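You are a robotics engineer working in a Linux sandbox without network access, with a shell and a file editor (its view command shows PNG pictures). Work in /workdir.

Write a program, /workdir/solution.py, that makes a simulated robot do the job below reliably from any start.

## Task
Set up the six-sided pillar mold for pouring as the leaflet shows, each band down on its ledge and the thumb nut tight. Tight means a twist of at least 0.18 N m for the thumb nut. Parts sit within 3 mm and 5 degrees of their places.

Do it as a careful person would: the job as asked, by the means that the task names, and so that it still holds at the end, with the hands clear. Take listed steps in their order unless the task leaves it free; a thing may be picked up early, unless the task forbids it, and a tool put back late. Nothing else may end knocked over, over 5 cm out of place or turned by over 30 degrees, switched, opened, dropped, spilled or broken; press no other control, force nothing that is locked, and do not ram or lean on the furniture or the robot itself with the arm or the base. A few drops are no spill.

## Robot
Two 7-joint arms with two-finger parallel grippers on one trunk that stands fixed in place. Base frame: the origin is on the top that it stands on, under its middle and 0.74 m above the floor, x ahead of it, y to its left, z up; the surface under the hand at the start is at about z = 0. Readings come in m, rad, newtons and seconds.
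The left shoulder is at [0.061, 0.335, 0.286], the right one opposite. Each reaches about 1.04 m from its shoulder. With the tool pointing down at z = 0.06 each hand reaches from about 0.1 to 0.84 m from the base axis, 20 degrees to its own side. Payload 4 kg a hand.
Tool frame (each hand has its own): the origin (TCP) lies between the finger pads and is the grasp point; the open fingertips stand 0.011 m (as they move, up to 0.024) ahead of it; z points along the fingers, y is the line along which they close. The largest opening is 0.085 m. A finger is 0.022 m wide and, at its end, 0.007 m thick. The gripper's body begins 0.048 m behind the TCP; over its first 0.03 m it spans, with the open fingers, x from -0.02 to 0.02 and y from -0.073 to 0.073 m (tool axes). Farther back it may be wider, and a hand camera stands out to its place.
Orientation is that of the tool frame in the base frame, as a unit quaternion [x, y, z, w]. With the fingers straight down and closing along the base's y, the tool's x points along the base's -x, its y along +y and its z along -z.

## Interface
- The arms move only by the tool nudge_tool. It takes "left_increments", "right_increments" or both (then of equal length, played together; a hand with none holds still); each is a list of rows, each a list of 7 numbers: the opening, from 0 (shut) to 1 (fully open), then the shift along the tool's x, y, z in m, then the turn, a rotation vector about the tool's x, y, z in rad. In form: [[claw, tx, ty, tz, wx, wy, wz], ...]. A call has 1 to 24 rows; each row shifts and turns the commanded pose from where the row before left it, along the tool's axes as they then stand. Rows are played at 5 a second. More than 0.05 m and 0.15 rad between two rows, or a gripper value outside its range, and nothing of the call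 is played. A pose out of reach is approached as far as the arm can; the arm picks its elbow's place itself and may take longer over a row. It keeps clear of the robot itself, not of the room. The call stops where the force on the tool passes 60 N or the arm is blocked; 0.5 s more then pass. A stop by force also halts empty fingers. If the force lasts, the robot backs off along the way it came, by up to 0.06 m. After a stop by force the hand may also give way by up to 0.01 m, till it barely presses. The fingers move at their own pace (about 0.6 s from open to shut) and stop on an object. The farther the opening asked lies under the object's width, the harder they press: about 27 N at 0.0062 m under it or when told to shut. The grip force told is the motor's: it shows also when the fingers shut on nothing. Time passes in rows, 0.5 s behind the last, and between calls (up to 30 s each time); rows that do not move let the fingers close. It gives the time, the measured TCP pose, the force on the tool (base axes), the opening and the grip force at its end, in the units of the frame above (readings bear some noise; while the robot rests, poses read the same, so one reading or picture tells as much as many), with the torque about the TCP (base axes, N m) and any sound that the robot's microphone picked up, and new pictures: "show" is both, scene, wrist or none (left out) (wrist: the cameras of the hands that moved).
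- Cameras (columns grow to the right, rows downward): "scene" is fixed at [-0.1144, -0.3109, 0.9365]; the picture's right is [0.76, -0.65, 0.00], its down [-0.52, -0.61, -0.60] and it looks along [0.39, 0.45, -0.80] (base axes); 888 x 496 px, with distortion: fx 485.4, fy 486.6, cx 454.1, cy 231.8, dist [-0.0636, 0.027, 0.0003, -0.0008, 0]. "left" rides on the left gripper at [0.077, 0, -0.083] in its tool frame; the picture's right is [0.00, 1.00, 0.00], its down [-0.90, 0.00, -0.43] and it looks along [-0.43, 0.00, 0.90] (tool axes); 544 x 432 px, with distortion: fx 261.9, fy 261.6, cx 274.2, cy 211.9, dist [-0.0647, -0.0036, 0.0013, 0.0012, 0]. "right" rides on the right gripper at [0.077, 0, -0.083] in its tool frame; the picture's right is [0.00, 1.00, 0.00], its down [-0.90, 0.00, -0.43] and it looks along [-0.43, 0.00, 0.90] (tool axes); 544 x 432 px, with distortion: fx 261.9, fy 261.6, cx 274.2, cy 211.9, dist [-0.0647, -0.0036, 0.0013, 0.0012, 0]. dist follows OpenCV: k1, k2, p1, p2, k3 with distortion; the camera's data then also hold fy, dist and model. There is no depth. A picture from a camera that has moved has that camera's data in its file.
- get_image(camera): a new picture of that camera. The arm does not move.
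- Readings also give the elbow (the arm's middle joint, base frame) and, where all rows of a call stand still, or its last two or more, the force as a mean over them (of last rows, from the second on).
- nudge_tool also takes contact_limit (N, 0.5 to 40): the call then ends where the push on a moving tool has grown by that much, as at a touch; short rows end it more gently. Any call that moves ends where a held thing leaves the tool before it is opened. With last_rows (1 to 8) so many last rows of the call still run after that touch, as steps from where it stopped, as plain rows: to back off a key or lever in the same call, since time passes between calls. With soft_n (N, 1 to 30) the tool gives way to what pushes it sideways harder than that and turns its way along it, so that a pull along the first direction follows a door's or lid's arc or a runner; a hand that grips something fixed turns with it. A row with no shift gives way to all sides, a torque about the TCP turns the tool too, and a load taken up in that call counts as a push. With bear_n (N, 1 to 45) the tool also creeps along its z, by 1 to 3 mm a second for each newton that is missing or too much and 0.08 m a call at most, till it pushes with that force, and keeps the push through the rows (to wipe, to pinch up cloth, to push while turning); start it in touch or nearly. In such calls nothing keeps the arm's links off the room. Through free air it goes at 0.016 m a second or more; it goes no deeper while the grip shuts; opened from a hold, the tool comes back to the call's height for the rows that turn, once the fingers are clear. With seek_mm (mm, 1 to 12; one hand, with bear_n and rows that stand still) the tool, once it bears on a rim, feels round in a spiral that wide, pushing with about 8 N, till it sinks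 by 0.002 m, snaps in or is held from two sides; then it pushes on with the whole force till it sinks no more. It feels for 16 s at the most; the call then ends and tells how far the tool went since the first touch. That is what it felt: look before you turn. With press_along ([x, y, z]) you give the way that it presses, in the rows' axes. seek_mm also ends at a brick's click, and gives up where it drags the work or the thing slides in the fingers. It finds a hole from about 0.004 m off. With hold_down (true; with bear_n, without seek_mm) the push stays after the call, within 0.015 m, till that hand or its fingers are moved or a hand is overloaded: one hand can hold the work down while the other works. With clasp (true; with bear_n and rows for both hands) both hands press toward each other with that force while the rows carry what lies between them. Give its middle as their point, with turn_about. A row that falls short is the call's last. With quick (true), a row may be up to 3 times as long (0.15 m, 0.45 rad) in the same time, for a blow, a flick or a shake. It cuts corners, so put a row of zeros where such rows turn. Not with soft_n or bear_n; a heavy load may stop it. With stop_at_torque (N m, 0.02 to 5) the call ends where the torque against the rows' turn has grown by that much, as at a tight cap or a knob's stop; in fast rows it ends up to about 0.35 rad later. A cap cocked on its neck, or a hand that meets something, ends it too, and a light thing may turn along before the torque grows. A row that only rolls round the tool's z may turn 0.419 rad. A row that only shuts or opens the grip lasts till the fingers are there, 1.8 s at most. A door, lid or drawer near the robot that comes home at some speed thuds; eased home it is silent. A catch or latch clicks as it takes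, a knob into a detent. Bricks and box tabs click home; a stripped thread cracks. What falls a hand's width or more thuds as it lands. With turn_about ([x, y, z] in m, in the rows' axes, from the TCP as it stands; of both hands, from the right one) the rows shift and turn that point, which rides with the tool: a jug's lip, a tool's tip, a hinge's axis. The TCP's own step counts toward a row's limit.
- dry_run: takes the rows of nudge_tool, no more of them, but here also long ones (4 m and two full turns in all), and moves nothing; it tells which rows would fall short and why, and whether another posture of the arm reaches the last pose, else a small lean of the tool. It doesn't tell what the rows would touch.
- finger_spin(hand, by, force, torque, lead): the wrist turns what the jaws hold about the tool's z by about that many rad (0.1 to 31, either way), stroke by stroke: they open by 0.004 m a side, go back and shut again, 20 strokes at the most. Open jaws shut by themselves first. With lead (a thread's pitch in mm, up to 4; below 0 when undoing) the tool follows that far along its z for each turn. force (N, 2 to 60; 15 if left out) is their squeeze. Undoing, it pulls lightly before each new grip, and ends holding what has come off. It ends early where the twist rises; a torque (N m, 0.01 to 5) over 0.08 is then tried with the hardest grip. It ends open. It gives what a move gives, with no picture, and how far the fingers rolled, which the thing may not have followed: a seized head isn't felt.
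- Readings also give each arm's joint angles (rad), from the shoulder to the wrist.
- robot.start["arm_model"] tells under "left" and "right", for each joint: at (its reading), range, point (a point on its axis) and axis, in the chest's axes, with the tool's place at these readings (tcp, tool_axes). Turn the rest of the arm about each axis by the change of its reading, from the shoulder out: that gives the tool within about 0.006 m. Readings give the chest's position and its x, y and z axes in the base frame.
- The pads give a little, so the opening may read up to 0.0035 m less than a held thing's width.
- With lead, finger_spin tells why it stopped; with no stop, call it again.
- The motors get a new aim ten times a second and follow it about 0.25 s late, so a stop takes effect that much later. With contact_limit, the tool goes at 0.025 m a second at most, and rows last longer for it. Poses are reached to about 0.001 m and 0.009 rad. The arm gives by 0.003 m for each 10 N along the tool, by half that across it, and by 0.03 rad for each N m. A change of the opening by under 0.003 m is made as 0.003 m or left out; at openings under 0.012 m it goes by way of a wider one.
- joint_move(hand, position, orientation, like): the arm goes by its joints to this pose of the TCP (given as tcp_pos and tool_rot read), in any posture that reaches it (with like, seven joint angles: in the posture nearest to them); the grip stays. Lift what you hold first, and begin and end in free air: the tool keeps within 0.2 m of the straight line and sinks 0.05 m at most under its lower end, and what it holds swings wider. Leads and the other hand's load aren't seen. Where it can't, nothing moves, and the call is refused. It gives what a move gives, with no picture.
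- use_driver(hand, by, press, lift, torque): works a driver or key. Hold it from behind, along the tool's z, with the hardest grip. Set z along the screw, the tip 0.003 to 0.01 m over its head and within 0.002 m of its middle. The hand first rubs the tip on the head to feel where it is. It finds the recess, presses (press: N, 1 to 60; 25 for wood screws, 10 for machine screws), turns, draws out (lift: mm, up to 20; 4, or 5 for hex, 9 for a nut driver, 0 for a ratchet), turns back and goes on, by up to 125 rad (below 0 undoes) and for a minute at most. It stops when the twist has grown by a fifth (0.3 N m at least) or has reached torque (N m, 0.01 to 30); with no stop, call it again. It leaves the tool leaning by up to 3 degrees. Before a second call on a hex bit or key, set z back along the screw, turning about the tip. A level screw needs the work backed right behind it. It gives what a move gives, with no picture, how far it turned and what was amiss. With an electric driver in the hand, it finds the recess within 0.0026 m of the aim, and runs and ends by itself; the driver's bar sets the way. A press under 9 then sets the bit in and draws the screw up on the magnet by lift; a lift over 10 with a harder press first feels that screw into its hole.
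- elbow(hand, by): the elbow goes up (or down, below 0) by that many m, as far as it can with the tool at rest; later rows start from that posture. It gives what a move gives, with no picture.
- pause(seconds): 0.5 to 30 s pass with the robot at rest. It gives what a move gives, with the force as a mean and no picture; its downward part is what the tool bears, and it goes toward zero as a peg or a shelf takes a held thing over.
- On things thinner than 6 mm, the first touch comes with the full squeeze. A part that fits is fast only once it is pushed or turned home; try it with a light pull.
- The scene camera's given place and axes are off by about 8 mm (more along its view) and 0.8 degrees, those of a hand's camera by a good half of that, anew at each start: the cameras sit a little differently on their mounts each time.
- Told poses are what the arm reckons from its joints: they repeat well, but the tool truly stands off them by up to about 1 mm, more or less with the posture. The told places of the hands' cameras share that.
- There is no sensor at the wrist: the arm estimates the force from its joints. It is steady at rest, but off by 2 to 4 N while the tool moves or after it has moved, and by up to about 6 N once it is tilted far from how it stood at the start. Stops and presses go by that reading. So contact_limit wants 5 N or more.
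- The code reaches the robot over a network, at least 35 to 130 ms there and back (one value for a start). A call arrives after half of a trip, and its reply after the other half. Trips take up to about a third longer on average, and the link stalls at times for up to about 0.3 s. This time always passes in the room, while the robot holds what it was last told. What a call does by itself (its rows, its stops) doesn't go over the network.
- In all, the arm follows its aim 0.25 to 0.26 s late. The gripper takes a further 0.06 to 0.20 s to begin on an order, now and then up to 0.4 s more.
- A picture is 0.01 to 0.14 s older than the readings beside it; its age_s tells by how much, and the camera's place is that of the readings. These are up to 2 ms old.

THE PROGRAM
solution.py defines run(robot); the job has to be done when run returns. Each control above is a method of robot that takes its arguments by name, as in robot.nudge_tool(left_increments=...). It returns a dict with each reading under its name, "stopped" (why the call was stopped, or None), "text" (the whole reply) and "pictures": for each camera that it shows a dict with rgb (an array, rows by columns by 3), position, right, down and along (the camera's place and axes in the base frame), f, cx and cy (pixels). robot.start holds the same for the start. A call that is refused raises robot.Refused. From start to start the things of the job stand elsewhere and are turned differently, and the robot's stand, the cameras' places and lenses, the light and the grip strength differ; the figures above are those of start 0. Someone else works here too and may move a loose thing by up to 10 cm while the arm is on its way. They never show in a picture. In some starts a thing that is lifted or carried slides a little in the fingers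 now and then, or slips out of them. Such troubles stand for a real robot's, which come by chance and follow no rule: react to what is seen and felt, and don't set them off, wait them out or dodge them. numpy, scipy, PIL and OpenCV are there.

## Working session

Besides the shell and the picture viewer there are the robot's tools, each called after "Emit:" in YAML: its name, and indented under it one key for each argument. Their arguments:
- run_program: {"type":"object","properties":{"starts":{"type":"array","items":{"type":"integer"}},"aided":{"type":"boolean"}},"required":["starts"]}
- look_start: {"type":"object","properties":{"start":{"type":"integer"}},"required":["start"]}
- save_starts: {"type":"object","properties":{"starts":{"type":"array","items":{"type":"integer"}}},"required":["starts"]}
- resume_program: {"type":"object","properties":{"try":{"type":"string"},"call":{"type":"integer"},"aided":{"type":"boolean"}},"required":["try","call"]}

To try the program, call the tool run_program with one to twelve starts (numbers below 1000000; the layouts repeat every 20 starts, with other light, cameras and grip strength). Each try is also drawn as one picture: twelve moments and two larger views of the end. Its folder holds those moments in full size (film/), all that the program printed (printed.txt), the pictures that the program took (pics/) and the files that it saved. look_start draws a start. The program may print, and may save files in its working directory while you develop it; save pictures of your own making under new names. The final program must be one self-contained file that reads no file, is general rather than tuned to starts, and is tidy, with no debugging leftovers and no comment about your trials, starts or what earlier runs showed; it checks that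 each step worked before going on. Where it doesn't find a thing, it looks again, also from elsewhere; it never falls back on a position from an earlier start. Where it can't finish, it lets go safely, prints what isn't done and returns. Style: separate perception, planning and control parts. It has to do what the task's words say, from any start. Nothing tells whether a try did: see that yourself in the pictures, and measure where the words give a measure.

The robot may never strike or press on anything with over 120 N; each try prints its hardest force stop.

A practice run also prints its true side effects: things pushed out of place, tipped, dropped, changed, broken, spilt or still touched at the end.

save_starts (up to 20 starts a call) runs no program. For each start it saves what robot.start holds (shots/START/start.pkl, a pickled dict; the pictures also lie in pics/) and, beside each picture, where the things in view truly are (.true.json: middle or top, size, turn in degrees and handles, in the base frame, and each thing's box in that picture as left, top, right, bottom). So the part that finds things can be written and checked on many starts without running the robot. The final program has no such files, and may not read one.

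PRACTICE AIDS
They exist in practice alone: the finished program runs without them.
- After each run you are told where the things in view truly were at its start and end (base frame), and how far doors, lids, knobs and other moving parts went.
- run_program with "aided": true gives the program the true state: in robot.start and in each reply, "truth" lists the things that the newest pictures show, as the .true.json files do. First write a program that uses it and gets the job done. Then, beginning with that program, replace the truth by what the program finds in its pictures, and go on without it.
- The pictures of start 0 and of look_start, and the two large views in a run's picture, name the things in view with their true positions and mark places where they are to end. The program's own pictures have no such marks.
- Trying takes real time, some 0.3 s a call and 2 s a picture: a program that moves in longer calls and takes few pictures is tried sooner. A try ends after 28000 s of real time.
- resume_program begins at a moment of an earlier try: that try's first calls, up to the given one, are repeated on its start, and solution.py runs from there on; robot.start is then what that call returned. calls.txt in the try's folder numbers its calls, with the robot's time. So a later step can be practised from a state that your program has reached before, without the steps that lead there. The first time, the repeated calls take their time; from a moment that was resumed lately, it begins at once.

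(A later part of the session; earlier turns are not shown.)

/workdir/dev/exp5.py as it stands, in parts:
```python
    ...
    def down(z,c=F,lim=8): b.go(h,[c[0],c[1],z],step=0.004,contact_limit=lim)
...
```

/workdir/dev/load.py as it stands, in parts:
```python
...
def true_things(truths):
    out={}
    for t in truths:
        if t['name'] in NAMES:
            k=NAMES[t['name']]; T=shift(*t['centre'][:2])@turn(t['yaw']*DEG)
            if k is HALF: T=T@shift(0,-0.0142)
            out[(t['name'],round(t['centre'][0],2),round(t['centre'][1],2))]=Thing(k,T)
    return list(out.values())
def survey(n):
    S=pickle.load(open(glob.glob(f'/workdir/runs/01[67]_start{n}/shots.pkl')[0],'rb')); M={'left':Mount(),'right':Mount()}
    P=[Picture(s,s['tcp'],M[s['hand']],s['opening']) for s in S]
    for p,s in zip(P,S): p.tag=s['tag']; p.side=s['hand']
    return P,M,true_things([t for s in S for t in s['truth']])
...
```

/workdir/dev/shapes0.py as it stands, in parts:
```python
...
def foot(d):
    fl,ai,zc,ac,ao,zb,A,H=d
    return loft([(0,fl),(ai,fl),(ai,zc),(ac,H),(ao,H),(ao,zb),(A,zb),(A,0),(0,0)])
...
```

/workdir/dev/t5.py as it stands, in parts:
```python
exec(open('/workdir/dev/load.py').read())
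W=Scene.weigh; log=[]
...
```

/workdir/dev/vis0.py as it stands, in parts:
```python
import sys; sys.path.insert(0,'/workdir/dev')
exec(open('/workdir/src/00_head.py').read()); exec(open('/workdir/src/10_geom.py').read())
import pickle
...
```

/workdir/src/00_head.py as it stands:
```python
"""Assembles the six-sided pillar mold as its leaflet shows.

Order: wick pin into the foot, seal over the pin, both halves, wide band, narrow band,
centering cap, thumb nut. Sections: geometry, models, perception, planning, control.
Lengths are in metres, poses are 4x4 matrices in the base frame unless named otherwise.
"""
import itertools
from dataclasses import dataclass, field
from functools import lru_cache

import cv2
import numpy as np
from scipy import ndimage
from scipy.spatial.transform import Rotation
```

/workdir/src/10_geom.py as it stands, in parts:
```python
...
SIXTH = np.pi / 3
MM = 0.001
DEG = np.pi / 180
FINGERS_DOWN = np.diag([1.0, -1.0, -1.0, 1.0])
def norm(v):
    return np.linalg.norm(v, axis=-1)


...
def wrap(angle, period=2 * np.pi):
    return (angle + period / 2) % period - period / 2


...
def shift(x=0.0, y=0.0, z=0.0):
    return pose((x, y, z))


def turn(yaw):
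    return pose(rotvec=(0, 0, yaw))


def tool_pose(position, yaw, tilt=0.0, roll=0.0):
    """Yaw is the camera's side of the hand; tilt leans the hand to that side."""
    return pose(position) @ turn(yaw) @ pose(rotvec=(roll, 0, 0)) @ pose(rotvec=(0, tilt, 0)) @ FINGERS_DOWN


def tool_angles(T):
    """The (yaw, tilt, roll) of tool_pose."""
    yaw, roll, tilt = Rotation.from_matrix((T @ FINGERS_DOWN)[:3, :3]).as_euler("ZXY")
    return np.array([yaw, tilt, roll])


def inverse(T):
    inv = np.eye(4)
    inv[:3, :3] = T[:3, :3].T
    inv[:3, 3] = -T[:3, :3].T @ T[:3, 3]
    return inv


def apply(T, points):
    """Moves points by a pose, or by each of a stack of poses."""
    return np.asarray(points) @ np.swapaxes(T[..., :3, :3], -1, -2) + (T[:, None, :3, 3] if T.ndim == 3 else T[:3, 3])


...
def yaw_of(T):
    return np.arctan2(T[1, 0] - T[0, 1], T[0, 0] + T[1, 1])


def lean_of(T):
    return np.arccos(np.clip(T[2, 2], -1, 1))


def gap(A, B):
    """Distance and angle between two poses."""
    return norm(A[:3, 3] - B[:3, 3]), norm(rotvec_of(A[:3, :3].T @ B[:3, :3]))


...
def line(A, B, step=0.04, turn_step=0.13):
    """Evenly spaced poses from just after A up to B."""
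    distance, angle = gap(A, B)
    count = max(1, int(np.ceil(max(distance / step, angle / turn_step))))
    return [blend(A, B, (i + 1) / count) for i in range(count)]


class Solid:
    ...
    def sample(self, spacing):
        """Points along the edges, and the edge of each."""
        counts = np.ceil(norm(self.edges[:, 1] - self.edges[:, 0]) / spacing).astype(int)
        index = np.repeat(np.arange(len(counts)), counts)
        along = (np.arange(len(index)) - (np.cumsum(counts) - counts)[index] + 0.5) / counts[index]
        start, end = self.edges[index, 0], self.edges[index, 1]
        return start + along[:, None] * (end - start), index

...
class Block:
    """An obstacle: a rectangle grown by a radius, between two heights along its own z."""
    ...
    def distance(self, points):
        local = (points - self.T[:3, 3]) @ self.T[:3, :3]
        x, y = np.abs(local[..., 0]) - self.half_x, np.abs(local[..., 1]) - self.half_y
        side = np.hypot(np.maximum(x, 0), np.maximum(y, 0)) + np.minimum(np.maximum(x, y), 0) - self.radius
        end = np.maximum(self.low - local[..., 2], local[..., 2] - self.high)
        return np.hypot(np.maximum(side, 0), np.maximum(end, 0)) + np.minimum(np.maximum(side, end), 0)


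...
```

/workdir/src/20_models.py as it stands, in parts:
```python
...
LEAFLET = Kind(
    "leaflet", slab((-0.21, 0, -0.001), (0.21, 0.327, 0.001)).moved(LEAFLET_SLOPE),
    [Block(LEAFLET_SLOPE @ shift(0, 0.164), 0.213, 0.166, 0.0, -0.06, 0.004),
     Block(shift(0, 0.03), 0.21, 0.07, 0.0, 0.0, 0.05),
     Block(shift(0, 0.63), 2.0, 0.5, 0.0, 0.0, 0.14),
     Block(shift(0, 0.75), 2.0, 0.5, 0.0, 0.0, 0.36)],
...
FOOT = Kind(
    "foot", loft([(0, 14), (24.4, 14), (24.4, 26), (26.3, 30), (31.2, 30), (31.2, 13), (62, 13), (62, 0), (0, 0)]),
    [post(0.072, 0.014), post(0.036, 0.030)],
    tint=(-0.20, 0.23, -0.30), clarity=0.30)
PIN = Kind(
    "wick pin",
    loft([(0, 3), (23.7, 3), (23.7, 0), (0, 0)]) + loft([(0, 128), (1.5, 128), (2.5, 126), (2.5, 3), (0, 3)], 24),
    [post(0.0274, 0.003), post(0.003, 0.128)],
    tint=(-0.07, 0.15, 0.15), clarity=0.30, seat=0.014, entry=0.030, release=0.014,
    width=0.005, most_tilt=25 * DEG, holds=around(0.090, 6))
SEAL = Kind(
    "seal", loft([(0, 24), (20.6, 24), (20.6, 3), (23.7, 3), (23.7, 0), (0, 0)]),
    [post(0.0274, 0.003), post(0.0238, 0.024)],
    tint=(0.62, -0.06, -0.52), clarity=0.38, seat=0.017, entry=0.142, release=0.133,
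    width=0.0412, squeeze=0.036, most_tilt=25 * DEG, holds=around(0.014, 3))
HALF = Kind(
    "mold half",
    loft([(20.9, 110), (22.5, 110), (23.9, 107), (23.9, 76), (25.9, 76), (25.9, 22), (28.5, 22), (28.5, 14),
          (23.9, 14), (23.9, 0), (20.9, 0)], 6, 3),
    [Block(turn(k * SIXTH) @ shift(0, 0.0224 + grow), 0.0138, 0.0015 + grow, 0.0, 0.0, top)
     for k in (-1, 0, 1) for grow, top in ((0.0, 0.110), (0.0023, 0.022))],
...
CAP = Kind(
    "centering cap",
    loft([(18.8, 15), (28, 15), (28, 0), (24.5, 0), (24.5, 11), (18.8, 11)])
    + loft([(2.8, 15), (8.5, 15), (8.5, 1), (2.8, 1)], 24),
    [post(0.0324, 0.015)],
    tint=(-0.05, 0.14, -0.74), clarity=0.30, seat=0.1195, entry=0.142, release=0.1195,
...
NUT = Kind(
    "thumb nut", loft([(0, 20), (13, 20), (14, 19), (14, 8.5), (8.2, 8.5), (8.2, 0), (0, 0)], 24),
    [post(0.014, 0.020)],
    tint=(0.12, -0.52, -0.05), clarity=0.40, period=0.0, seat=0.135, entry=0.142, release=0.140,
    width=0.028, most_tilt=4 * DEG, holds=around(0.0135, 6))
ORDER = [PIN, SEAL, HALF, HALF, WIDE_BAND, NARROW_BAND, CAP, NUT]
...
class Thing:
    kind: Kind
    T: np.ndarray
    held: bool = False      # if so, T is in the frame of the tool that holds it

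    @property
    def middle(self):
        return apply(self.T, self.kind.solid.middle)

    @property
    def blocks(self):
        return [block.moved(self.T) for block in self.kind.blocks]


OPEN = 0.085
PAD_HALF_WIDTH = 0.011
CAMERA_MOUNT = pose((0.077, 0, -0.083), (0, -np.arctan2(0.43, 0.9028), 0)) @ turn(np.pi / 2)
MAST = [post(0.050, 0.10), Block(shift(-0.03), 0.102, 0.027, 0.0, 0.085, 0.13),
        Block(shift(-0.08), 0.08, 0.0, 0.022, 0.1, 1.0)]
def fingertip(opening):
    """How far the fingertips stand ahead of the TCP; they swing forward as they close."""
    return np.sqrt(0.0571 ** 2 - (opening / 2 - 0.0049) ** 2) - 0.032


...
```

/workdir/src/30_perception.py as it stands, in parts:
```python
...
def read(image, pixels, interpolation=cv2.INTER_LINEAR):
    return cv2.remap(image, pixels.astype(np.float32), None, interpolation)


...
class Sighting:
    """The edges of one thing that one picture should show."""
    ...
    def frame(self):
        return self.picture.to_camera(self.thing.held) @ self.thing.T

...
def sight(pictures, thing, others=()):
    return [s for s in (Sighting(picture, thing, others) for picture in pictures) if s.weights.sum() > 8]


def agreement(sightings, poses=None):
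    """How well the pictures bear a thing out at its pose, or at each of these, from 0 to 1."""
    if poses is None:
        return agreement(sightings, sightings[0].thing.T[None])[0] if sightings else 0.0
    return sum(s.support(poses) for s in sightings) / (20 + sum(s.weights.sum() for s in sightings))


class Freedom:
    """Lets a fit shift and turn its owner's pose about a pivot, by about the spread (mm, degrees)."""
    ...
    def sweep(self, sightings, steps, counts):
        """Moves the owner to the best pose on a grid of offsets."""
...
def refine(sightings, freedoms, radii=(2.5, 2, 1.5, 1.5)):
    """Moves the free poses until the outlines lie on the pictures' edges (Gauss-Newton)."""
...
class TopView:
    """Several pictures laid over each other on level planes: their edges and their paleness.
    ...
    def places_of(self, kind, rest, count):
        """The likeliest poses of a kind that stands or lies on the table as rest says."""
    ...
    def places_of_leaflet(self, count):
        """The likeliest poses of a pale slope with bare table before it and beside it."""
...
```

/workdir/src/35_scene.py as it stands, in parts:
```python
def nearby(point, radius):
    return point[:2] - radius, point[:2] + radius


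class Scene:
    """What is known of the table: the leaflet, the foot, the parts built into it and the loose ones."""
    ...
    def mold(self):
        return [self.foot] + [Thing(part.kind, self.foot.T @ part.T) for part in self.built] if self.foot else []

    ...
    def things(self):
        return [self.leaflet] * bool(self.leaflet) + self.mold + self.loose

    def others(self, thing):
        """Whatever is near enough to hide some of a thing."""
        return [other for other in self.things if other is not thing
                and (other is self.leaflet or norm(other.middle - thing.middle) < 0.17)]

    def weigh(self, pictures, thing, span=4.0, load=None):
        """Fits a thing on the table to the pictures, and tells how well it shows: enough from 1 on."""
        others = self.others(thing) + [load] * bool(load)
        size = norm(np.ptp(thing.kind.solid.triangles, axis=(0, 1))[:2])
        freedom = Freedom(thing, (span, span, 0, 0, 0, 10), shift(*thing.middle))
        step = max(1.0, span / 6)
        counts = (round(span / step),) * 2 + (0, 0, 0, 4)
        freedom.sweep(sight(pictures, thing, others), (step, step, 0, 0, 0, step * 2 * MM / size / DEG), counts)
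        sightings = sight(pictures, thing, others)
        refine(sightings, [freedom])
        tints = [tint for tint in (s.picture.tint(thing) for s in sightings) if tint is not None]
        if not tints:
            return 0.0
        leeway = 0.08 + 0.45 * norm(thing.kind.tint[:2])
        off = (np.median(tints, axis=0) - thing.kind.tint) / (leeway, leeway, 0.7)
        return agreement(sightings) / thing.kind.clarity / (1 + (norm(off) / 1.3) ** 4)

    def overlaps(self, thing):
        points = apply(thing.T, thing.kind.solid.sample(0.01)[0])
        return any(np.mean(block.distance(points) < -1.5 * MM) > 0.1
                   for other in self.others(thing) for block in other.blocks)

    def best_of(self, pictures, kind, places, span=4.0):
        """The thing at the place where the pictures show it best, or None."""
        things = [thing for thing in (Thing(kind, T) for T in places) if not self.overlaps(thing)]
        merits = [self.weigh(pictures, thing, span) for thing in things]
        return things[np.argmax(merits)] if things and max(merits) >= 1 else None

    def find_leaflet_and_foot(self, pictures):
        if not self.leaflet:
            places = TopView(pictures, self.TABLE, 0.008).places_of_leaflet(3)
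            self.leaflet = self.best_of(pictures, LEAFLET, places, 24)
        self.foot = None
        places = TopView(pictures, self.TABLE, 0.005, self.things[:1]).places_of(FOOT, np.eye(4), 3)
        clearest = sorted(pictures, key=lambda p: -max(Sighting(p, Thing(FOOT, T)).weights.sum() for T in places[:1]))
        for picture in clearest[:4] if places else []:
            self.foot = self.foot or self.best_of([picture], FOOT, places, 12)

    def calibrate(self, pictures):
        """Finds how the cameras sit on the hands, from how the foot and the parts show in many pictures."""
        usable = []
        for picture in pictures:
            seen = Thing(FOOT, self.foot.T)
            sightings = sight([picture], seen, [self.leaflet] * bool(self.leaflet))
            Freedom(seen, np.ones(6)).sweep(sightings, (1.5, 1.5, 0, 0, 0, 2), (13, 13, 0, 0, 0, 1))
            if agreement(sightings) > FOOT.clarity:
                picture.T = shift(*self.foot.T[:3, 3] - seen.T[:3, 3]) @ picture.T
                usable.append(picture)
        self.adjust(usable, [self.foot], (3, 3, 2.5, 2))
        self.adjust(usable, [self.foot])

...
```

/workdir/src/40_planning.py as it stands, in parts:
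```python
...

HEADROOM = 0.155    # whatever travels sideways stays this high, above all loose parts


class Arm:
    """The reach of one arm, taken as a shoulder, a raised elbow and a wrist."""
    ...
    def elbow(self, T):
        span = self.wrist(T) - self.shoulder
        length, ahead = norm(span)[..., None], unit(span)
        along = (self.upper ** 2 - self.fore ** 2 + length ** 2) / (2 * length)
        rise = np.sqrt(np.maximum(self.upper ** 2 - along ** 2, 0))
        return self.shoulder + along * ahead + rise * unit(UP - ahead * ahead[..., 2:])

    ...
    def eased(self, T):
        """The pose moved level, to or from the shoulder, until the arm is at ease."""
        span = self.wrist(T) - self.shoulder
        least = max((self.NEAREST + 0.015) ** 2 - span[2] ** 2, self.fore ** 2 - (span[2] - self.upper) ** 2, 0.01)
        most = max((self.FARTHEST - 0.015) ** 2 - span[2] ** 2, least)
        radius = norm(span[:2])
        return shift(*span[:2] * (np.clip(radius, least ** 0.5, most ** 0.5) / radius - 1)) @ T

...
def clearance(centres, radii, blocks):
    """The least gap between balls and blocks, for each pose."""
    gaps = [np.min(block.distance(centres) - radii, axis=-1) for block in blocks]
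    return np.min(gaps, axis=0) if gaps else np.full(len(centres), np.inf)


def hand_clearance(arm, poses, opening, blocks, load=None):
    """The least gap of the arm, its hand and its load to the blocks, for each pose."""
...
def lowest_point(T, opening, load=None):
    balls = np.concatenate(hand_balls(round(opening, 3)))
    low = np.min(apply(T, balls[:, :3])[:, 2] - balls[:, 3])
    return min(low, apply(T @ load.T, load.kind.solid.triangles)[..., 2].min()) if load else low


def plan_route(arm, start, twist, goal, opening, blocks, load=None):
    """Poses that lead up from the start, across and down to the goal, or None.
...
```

```bash
cd /workdir && python - <<'E'
s=open('src/35_scene.py').read()
i=s.index('    def overlaps'); j=s.index('    def find_leaflet_and_foot')
s=s[:i]+'''    def overlaps(self, thing):
        points = apply(thing.T, thing.kind.solid.sample(0.01)[0])
        return any(norm((other.middle - thing.middle)[:2]) < 0.026
                   or any(np.mean(block.distance(points) < -3 * MM) > 0.1 for block in other.blocks)
                   for other in self.others(thing))

    def best_of(self, pictures, kind, places, span=4.0):
        """The thing at the place where the pictures show it best, or None."""
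        things = [thing for thing in (Thing(kind, T) for T in places) if not self.overlaps(thing)]
        merits = [self.weigh(pictures, thing, span) * (not self.overlaps(thing)) for thing in things]
        return things[np.argmax(merits)] if things and max(merits) >= 1 else None

'''+s[j:]
i=s.index('    def find_leaflet_and_foot'); j=s.index('    def calibrate')
s=s[:i]+'''    def find_leaflet(self, pictures):
        places = TopView(pictures, self.TABLE, 0.008).places_of_leaflet(3)
        self.leaflet = self.best_of(pictures, LEAFLET, places, 24)

    def find_foot(self, pictures):
        """Finds the foot anew; what is built into it keeps about the turn that it had."""
        before, self.foot = self.foot, None
        for T in TopView(pictures, self.TABLE, 0.005, self.screens).places_of(FOOT, np.eye(4), 3):
            clearest = sorted(pictures, key=lambda picture: -Sighting(picture, Thing(FOOT, T)).weights.sum())
            for picture in clearest[:4]:
                self.foot = self.foot or self.best_of([picture], FOOT, [T], 12)
        if self.foot and before:
            self.foot.T = self.foot.T @ turn(SIXTH * round((yaw_of(before.T) - yaw_of(self.foot.T)) / SIXTH))

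'''+s[j:]
s=s.replace('''    @property
    def things(self):
        return [self.leaflet] * bool(self.leaflet) + self.mold + self.loose
''','''    @property
    def screens(self):
        return [self.leaflet] if self.leaflet else []

    @property
    def things(self):
        return self.screens + self.mold + self.loose

    @property
    def pin_tip(self):
        """In the foot's frame."""
        return apply(self.built[0].T, (0, 0, 0.128))
''')
s=s.replace("[self.leaflet] * bool(self.leaflet)","self.screens")
s+='''
    def track(self, pictures, thing, load=None):
        """Updates the pose of a thing that still shows at its place."""
        before = thing.T
        if self.weigh(pictures, thing, 6, load) < 1:
            thing.T = before
        return thing.T is not before

    def look_for(self, pictures, thing):
        """Updates the pose of a loose part that shows at its place or near it."""
        self.loose.remove(thing)
        view = TopView(pictures, nearby(thing.middle, 0.16), 0.002, self.screens)
        rest = turn(-yaw_of(thing.T)) @ shift(*-thing.T[:2, 3]) @ thing.T
        found = self.best_of(pictures, thing.kind, [thing.T] + view.places_of(thing.kind, rest, 5))
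        self.loose.append(thing)
        if found:
            thing.T = found.T
        return bool(found)

    def check_round(self, picture, thing):
        """Follows the loose parts near a thing that are no longer where they were."""
        for other in [other for other in self.loose if other is not thing and norm(other.middle - thing.middle) < 0.25]:
            if self.weigh([picture], Thing(other.kind, other.T), 3, without=other) < 1:
                self.look_for([picture], other)

    def track_load(self, picture, load):
        """Updates how a part sits between the fingers, if it still shows there."""
        before = load.T
        freedom = Freedom(load, (2.0, 0.5, 1.0, 0.7, 4.0, 1.5), shift(z=fingertip(load.kind.width) - PAD_DEPTH))
        refine(sight([picture], load), [freedom])
        steady, merit = load.T, agreement(sight([picture], load))
        for steps, counts in (((1, 0, 1.5, 0, 1.5, 0), (6, 0, 8, 0, 12, 0)), ((0.3, 0.3, 0.5, 0, 0.4, 0), (2,) * 6)):
            freedom.sweep(sight([picture], load), steps, np.multiply(counts, np.array(steps) > 0))
        refine(sight([picture], load), [Freedom(load, freedom.spread / np.repeat([MM, DEG], 3), freedom.pivot)])
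        if agreement(sight([picture], load)) < merit + 0.04:
            load.T = steady
        if agreement(sight([picture], load)) < 0.8 * load.kind.clarity:
            load.T = before
        return load.T is not before

    def find_on_mold(self, pictures, kind, seat):
        """A part on the mold's axis, at its seat or above it, as the pictures show it best; or None."""
        self.track(pictures, self.foot)
        others, best, best_merit = self.others(self.foot) + [self.foot], None, 0.7 * kind.clarity
        for rise in np.arange(0, kind.entry - kind.seat + 0.005, 0.008):
            part = Thing(kind, self.foot.T @ shift(z=rise) @ seat)
            freedom = Freedom(part, (1, 1, 5, 2, 2, 4), shift(*part.T[:3, 3]))
            freedom.sweep(sight(pictures, part, others), (0, 0, 1, 0, 0, 3), (0, 0, 4, 0, 0, 2))
            refine(sight(pictures, part, others), [freedom])
            merit = agreement(sight(pictures, part, others))
            if merit > best_merit:
                best, best_merit = part, merit
        return best
'''
s=s.replace('''span=4.0, load=None):
        """Fits a thing on the table to the pictures, and tells how well it shows: enough from 1 on."""
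        others = self.others(thing) + [load] * bool(load)''','''span=4.0, load=None, without=None):
        """Fits a thing on the table to the pictures, and tells how well it shows: enough from 1 on."""
        others = [other for other in self.others(thing) + [load] if other not in (None, without)]''')
open('src/35_scene.py','w').write(s)
s=open('src/20_models.py').read()
s=s.replace("PAD_HALF_WIDTH = 0.011\n","PAD_HALF_WIDTH = 0.011\nPAD_DEPTH = 0.008       # a hold's point lies this far behind the fingertips\n")
open('src/20_models.py','w').write(s)
s=open('src/40_planning.py').read()
s+='''

def raised(T, height):
    return shift(z=height) @ T


@dataclass(eq=False)
class Grasp:
    """A way to take a thing: which arm, how the thing will sit in the tool, how wide to open."""

    arm: Arm
    thing: Thing
    hold: np.ndarray
    opening: float

    @property
    def pick(self):
        return self.thing.T @ inverse(self.hold)

    @property
    def near(self):
        """The pose from which the open fingers come straight down."""
        top = apply(self.thing.T, self.thing.kind.solid.triangles)[..., 2].max()
        return raised(self.pick, top + 0.015 - lowest_point(self.pick, self.opening))

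    @property
    def hover(self):
        return self.arm.eased(raised(self.near, HEADROOM + 0.01 - lowest_point(self.near, OPEN)))


class Planner:
    """Chooses grasps, seats, resting spots and viewpoints that the arms reach freely."""

    TILTS = np.array([0, 8, -8, 16, -16, 24, -24]) * DEG

    def __init__(self, arms, scene):
        self.arms, self.scene = arms, scene
        self.shunned = []   # tool poses that did not work out

    def obstacles(self, arm, things=None):
        other, = [each for each in self.arms if each is not arm]
        unseen = [] if self.scene.leaflet else [Block(np.eye(4), 2.0, 2.0, 0.0, 0.0, 0.29)]
        things = self.scene.things if things is None else things
        return (MAST + unseen + other.blocks(other.rest, other.elbow(other.rest))
                + [block for thing in things for block in thing.blocks])

    def effort(self, arm, poses):
        """The cost of standing at these poses; infinite if one is out of reach."""
        strain = arm.strain(np.array(poses)).max()
        shunned = sum(each is arm and np.all(np.less(gap(T, poses[0]), (0.03, 0.1))) for each, T in self.shunned)
        return np.inf if strain > 1 else strain ** 6 + 5 * lean_of(poses[0] @ FINGERS_DOWN) + 3 * shunned

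    def crowding(self, arm, poses, opening, blocks, load=None):
        """The cost of passing close to things; infinite if it is too close."""
        room = hand_clearance(arm, poses, opening, blocks, load).min()
        return np.inf if room < 0.004 else 2 * max(0.0, 1 - room / 0.02) ** 2

    def seats(self, kind):
        """The poses, in the foot's frame, in which a part is at home."""
        halves = [part for part in self.scene.built if part.kind is HALF]
        if kind is HALF and halves:
            yaws = [SIXTH * round(yaw_of(halves[0].T) / SIXTH) + np.pi]
        else:
            yaws = np.arange(6) * SIXTH
        centre = self.scene.pin_tip[:2] if kind in (SEAL, CAP, NUT) else (0, 0)
        return [shift(*centre, kind.seat) @ turn(yaw) for yaw in yaws]

    def over_mold(self, kind):
        """The height of a part's underside at which it clears what is built."""
        return max(kind.entry, 0.142 if self.scene.built else 0.0) + 0.014

    def seat_for(self, arm, load):
        """(cost, seat) of the easiest way to put a held part in."""
        kind, scene, options = load.kind, self.scene, []
        for seat in self.seats(kind):
            poses = [scene.foot.T @ raised(seat, height - kind.seat) @ inverse(load.T)
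                     for height in np.linspace(kind.release, self.over_mold(kind), 4)]
            if lean_of(poses[0] @ FINGERS_DOWN) <= kind.most_tilt + 3 * DEG:
                options.append((self.effort(arm, poses), seat, poses))
        best, blocks = (np.inf, None), [block for part in scene.mold for block in part.blocks]
        for cost, seat, poses in sorted(options, key=lambda option: option[0]):
            if cost < best[0] and hand_clearance(arm, poses, kind.width, blocks).min() > 0:
                others = [thing for thing in scene.screens + scene.loose if thing is not load.origin]
                cost += self.crowding(arm, poses, let_go_opening(kind), self.obstacles(arm, others))
                best = min(best, (cost, seat), key=lambda option: option[0])
        return best

    def grasps(self, thing):
        """(cost, grasp) for each way in which an arm reaches a thing, cheapest first."""
        kind, found = thing.kind, []
        for (point, closing), side, tilt in itertools.product(kind.holds, (1, -1), self.TILTS):
            closing = side * thing.T[:3, :3] @ closing
            if abs(closing[2]) > 0.3:
                continue
            T = tool_pose(apply(thing.T, point), np.arctan2(closing[0], -closing[1]), tilt)
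            T = T @ shift(z=PAD_DEPTH - fingertip(kind.width))
            T = raised(T, max(0.0, 0.0028 - lowest_point(T, kind.width)))
            for arm, (margin, haste) in itertools.product(self.arms, ((0.024, 0.0), (0.012, 0.5))):
                grasp = Grasp(arm, thing, inverse(T) @ thing.T, min(OPEN, kind.width + margin))
                found.append((self.effort(arm, [T, grasp.near]) + haste, grasp))
        return sorted((option for option in found if option[0] < np.inf), key=lambda option: option[0])

    def approach(self, grasp):
        """The cost of how closely the open hand passes other things on its way to a grasp."""
        others = [thing for thing in self.scene.things if thing is not grasp.thing]
        poses = [grasp.near] + line(grasp.near, grasp.pick, 0.015)
        return self.crowding(grasp.arm, poses, grasp.opening, self.obstacles(grasp.arm, others))

    def cheapest(self, thing, onward):
        """(cost, grasp) of the best grasp, given what onward(arm, load) says the rest will cost."""
        best = (np.inf, None)
        for cost, grasp in self.grasps(thing):
            if cost >= best[0]:
                break
            cost += self.approach(grasp)
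            if cost < best[0]:
                cost += onward(grasp.arm, Thing(thing.kind, grasp.hold, True, thing))[0]
                best = min(best, (cost, grasp), key=lambda option: option[0])
        return best

    def grasp_for(self, things):
        """The best grasp of one of these things: to put it in, or else to set it down in a better place."""
        for onward in (self.seat_for, self.spot_for):
            _, grasp = min((self.cheapest(thing, onward) for thing in things), key=lambda option: option[0])
            if grasp:
                return grasp
        return None

    def spots(self, load):
        """Free places on the table between the mast and the foot's far side, the roomiest first."""
        scene = self.scene
        grid = np.array(list(itertools.product(np.arange(0.2, 0.56, 0.03), np.arange(-0.27, 0.28, 0.03), [0.005])))
        blocks = self.obstacles(self.arms[0], [thing for thing in scene.things if thing is not load.origin])
        room = clearance(grid[:, None], 0.0, blocks)
        merit = np.minimum(room, 0.11) - 0.15 * norm(grid[:, :2] - (0.36, 0.0))
        return [grid[i, :2] for i in np.argsort(-merit) if room[i] > 0.06]

    def spot_for(self, arm, load):
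        """(cost, pose) of a place on the table from which a held part can be taken anew and put in."""
        others = [thing for thing in self.scene.things if thing is not load.origin]
        blocks, tries = self.obstacles(arm, others), 0
        for spot in self.spots(load):
            options = []
            for yaw in np.arange(12) * SIXTH / 2:
                T = shift(*spot) @ turn(yaw)
                poses = [raised(T, height) @ inverse(load.T) for height in (0.0, 0.04)]
                options.append((self.effort(arm, poses), T, poses))
            for cost, T, poses in sorted(options, key=lambda option: option[0])[:3]:
                if cost < np.inf:
                    cost += self.crowding(arm, poses, let_go_opening(load.kind), blocks)
                if cost < np.inf:
                    tries += 1
                    with self.scene.supposing(load.origin, Thing(load.kind, T)) as thing:
                        cost += self.cheapest(thing, self.seat_for)[0]
                if cost < np.inf or tries >= 6:
                    return cost, T
        return np.inf, None

    def views(self, arm, point, height, count, yaw_now):
        """Up to count poses from which a hand's camera sees a point from different sides."""
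        bearing, blocks, options = arm.bearing(tool_pose(point, 0.0)), self.obstacles(arm), []
        for twist in np.linspace(-2.2, 2.2, 11):
            for tilt in (0.2, 0.0, -0.25):
                T = tool_pose(point, bearing + twist, tilt) @ shift(z=-(height - point[2]) / np.cos(tilt))
                if gap(T, arm.eased(T))[0] < 0.05:
                    T = arm.eased(T)
                if arm.strain(T) < 1 and hand_clearance(arm, T, OPEN, blocks)[0] > 0.025:
                    options.append((twist, T))
                    break
        chosen, now = [], wrap(yaw_now - bearing)
        while options and len(chosen) < count:
            apart = [min([abs(twist - other) for other, _ in chosen] + [0.7 * count]) for twist, _ in options]
            chosen.append(options.pop(np.argmax(np.array(apart) - [0.1 * abs(twist - now) for twist, _ in options])))
            now = chosen[-1][0]
        return [T for _, T in chosen]

    def push_on_seal(self, tilts, heights):
        """(arm, turn of the tool) for fingertips that straddle the pin and follow it down between two heights."""
        others, options = self.scene.screens + self.scene.loose + [self.scene.foot], []
        pin = self.scene.mold[1].blocks
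        for arm, tilt, yaw in itertools.product(self.arms, tilts, np.arange(24) * SIXTH / 4):
            R = tool_pose((0, 0, 0), yaw, tilt)
            poses = [self.fingers_on_pin(R, height) for height in np.linspace(min(heights), 0.175, 6)]
            options.append((self.effort(arm, poses), arm, R, poses))
        best = (np.inf, None, None)
        for cost, arm, R, poses in sorted(options, key=lambda option: option[0]):
            if cost < best[0] and hand_clearance(arm, poses, STRADDLE, pin).min() > 0.002:
                cost += self.crowding(arm, poses, STRADDLE, self.obstacles(arm, others))
                best = min(best, (cost, arm, R), key=lambda option: option[0])
        return best[1:]

    def fingers_on_pin(self, R, height):
        """The tool pose, turned as R, whose fingertips' lowest part is on the pin's axis at a height."""
        corner = (PAD_HALF_WIDTH * np.clip(-10 * R[2, 0], -1, 1), 0.0, fingertip(STRADDLE))
        axis = apply(self.scene.foot.T, (*self.scene.pin_tip[:2], height))
        return shift(*axis - apply(R, corner)) @ R


def let_go_opening(kind):
    return min(OPEN, max(STRADDLE, kind.width + 0.01 + 0.2 * kind.width))
'''
s=s.replace("HEADROOM = 0.155    # whatever travels sideways stays this high, above all loose parts\n","HEADROOM = 0.155    # whatever travels sideways stays this high, above all loose parts\nSTRADDLE = 0.0125   # an opening that passes the pin\n")
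open('src/40_planning.py','w').write(s)
s=open('src/20_models.py').read()
s=s.replace("    held: bool = False      # if so, T is in the frame of the tool that holds it\n","    held: bool = False      # if so, T is in the frame of the tool that holds it\n    origin: object = None   # and this is the same part where it lay before\n")
open('src/20_models.py','w').write(s)
s=open('src/35_scene.py').read()
s=s.replace('''    def others(self, thing):''','''    @contextmanager
    def supposing(self, gone, thing):
        """For a while, one loose part is replaced by another."""
        loose, self.loose = self.loose, [other for other in self.loose if other is not gone] + [thing]
        yield thing
        self.loose = loose

    def others(self, thing):''')
open('src/35_scene.py','w').write(s)
s=open('src/00_head.py').read()
s=s.replace("from dataclasses","from contextlib import contextmanager\nfrom dataclasses")
open('src/00_head.py','w').write(s)
E
cat > dev/t6.py <<'E'
exec(open('/workdir/dev/load.py').read())
def layout(n):
    S=pickle.load(open(glob.glob(f'/workdir/runs/01[67]_start{n}/shots.pkl')[0],'rb')); TT=true_things([t for s in S for t in s['truth']])
    st=pickle.load(open(f'/workdir/shots/{n%20}/start.pkl','rb')); sc=Scene()
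    sc.leaflet,sc.foot=[[t for t in TT if t.kind is k][0] for k in (LEAFLET,FOOT)]; sc.loose=[t for t in TT if t.kind in ORDER]
    return Planner([Arm(st,h) for h in('left','right')],sc)
def route(pl,arm,A,B,op,load=None):
    r=plan_route(arm,A,wrap(tool_angles(A)[0]-arm.bearing(A)),B,op,pl.obstacles(arm),load)
    return '!' if r is None else ('' if hand_clearance(arm,r,op,pl.obstacles(arm),load).min()>0.008 else '(%.0f)'%(1e3*hand_clearance(arm,r,op,pl.obstacles(arm),load).min()))
def simulate(pl):
    sc=pl.scene; o=''
    for kind in ORDER:
        o+=f' {kind.name.split()[-1 if kind in(PIN,HALF,CAP,NUT) else 0][:4]}:'
        for k in range(3):
            g=pl.grasp_for([t for t in sc.loose if t.kind is kind])
            if not g: o+='NONE'; seat=pl.seats(kind)[0]; sc.loose.remove([t for t in sc.loose if t.kind is kind][0]); break
            o+=f'{g.arm.side[0]}{tool_angles(g.pick)[1]/DEG:.0f}'.replace('-0','0')+route(pl,g.arm,g.arm.rest,g.hover,OPEN)+route(pl,g.arm,g.hover,g.near,g.opening); sc.loose.remove(g.thing); load=Thing(kind,g.hold,True)
            c,seat=pl.seat_for(g.arm,load)
            if seat is not None:
                o+=route(pl,g.arm,g.near,sc.foot.T@raised(seat,pl.over_mold(kind)-kind.seat)@inverse(load.T),kind.width,load); break
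            c,T=pl.spot_for(g.arm,load); sc.loose.append(Thing(kind,T)); o+='>'
        if kind is SEAL:
            for tl,hs in (([0],(0.105,0.16)),([-30*DEG,30*DEG],(0.041,0.11))):
                a,R=pl.push_on_seal(tl,hs); o+=f' P{a.side[0]}{tool_angles(R)[1]/DEG:.0f}' if a else ' PNONE'
        sc.built.append(Thing(kind,seat))
    return o+' v'+''.join(str(len(pl.views(a,sc.foot.T[:3,3]+(0,0,0.08),0.2,3,0))) for a in pl.arms)
if __name__=='__main__':
  for n in map(int,sys.argv[1:]):
    t0=time.time(); print(n,simulate(layout(n)),'%.0fs'%(time.time()-t0),flush=True)
E
export OMP_NUM_THREADS=1 OPENBLAS_NUM_THREADS=1; (python dev/t6.py $(seq 100 109) > /tmp/a.txt 2>&1 &  python dev/t6.py $(seq 110 119) > /tmp/b.txt 2>&1; wait); cat /tmp/a.txt /tmp/b.txt
```

```text
100  pin:l8 seal:l0 Pl0 Pr-30 half:r0 half:l0 wide:r0 narr:l0 cap:r0 nut:r0 v33 1s
101  pin:r0 seal:r-8 Pl0 Pl30 half:l0 half:l0 wide:l8(6)(6)(6) narr:l8 cap:r0 nut:l0 v33 2s
102  pin:l0 seal:r0 Pl0 Pr-30 half:r0 half:l0 wide:l0 narr:l8 cap:r0 nut:r0 v33 2s
103  pin:r0 seal:r0 Pr0 Pl-30 half:r0 half:r0 wide:l-8 narr:l0 cap:l0 nut:l0 v33 2s
104  pin:r0 seal:r0 Pl0 Pr-30 half:l0 half:l0 wide:r0 narr:r0 cap:l0 nut:l0 v33 1s
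105  pin:l0 seal:l0 Pl0 Pl-30 half:l0 half:l0 wide:l0 narr:l0 cap:l0 nut:r-16>l0 v33 4s
106  pin:r0 seal:r0 Pr0 Pl-30 half:r0 half:r0 wide:r0 narr:r0 cap:r0 nut:r0 v33 1s
107  pin:r-8 seal:l0 Pr0 Pr-30 half:r0 half:l0>r0 wide:r0 narr:r0 cap:r0 nut:r0 v33 2s
108  pin:r8 seal:r8 Pl0 Pl-30 half:r0 half:r0 wide:l-8!!! narr:l0 cap:r8 nut:l8>r0 v33 6s
109  pin:r0 seal:l0 Pr0 Pl-30 half:l0 half:r0 wide:l-8 narr:l0 cap:r0 nut:l0 v33 1s
110  pin:l0 seal:r0 Pl0 Pr30 half:r0 half:r0 wide:r0 narr:r0 cap:l0 nut:l0 v33 1s
111  pin:l0 seal:l-16 Pr0 Pl-30 half:l0 half:l0 wide:l0 narr:r0 cap:l0 nut:r0 v33 1s
112  pin:r16(4) seal:l0 Pl0 Pr-30 half:l0 half:l0 wide:r0 narr:l0 cap:r0 nut:l0(5) v33 2s
113  pin:l0 seal:r0 Pr0 Pl-30 half:r0 half:l0 wide:l0 narr:r0 cap:l0 nut:r0 v33 1s
114  pin:r0 seal:l0 Pr0 Pr-30 half:r0 half:l0 wide:r0 narr:l8 cap:r0 nut:r0 v33 1s
115  pin:l0 seal:r0 Pl0 Pr-30 half:r0 half:r0 wide:l0 narr:l0 cap:r0 nut:l0 v33 1s
116  pin:l0 seal:r0(6)(6)(6) Pl0 Pr-30 half:r0 half:l0 wide:l0 narr:l0 cap:l0 nut:r0 v33 1s
117  pin:l0 seal:r0 Pl0 Pr-30 half:r0 half:l0 wide:r0 narr:l0 cap:r0 nut:l0 v33 1s
118  pin:l8!! seal:r0 Pr0 Pr30 half:r0 half:l0 wide:l0 narr:r0 cap:r0 nut:l0 v33 3s
119  pin:l0 seal:r0 Pr0 Pl-30 half:r0 half:r0(8) wide:r0 narr:r0 cap:r0 nut:l-8>l0 v33 3s
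```

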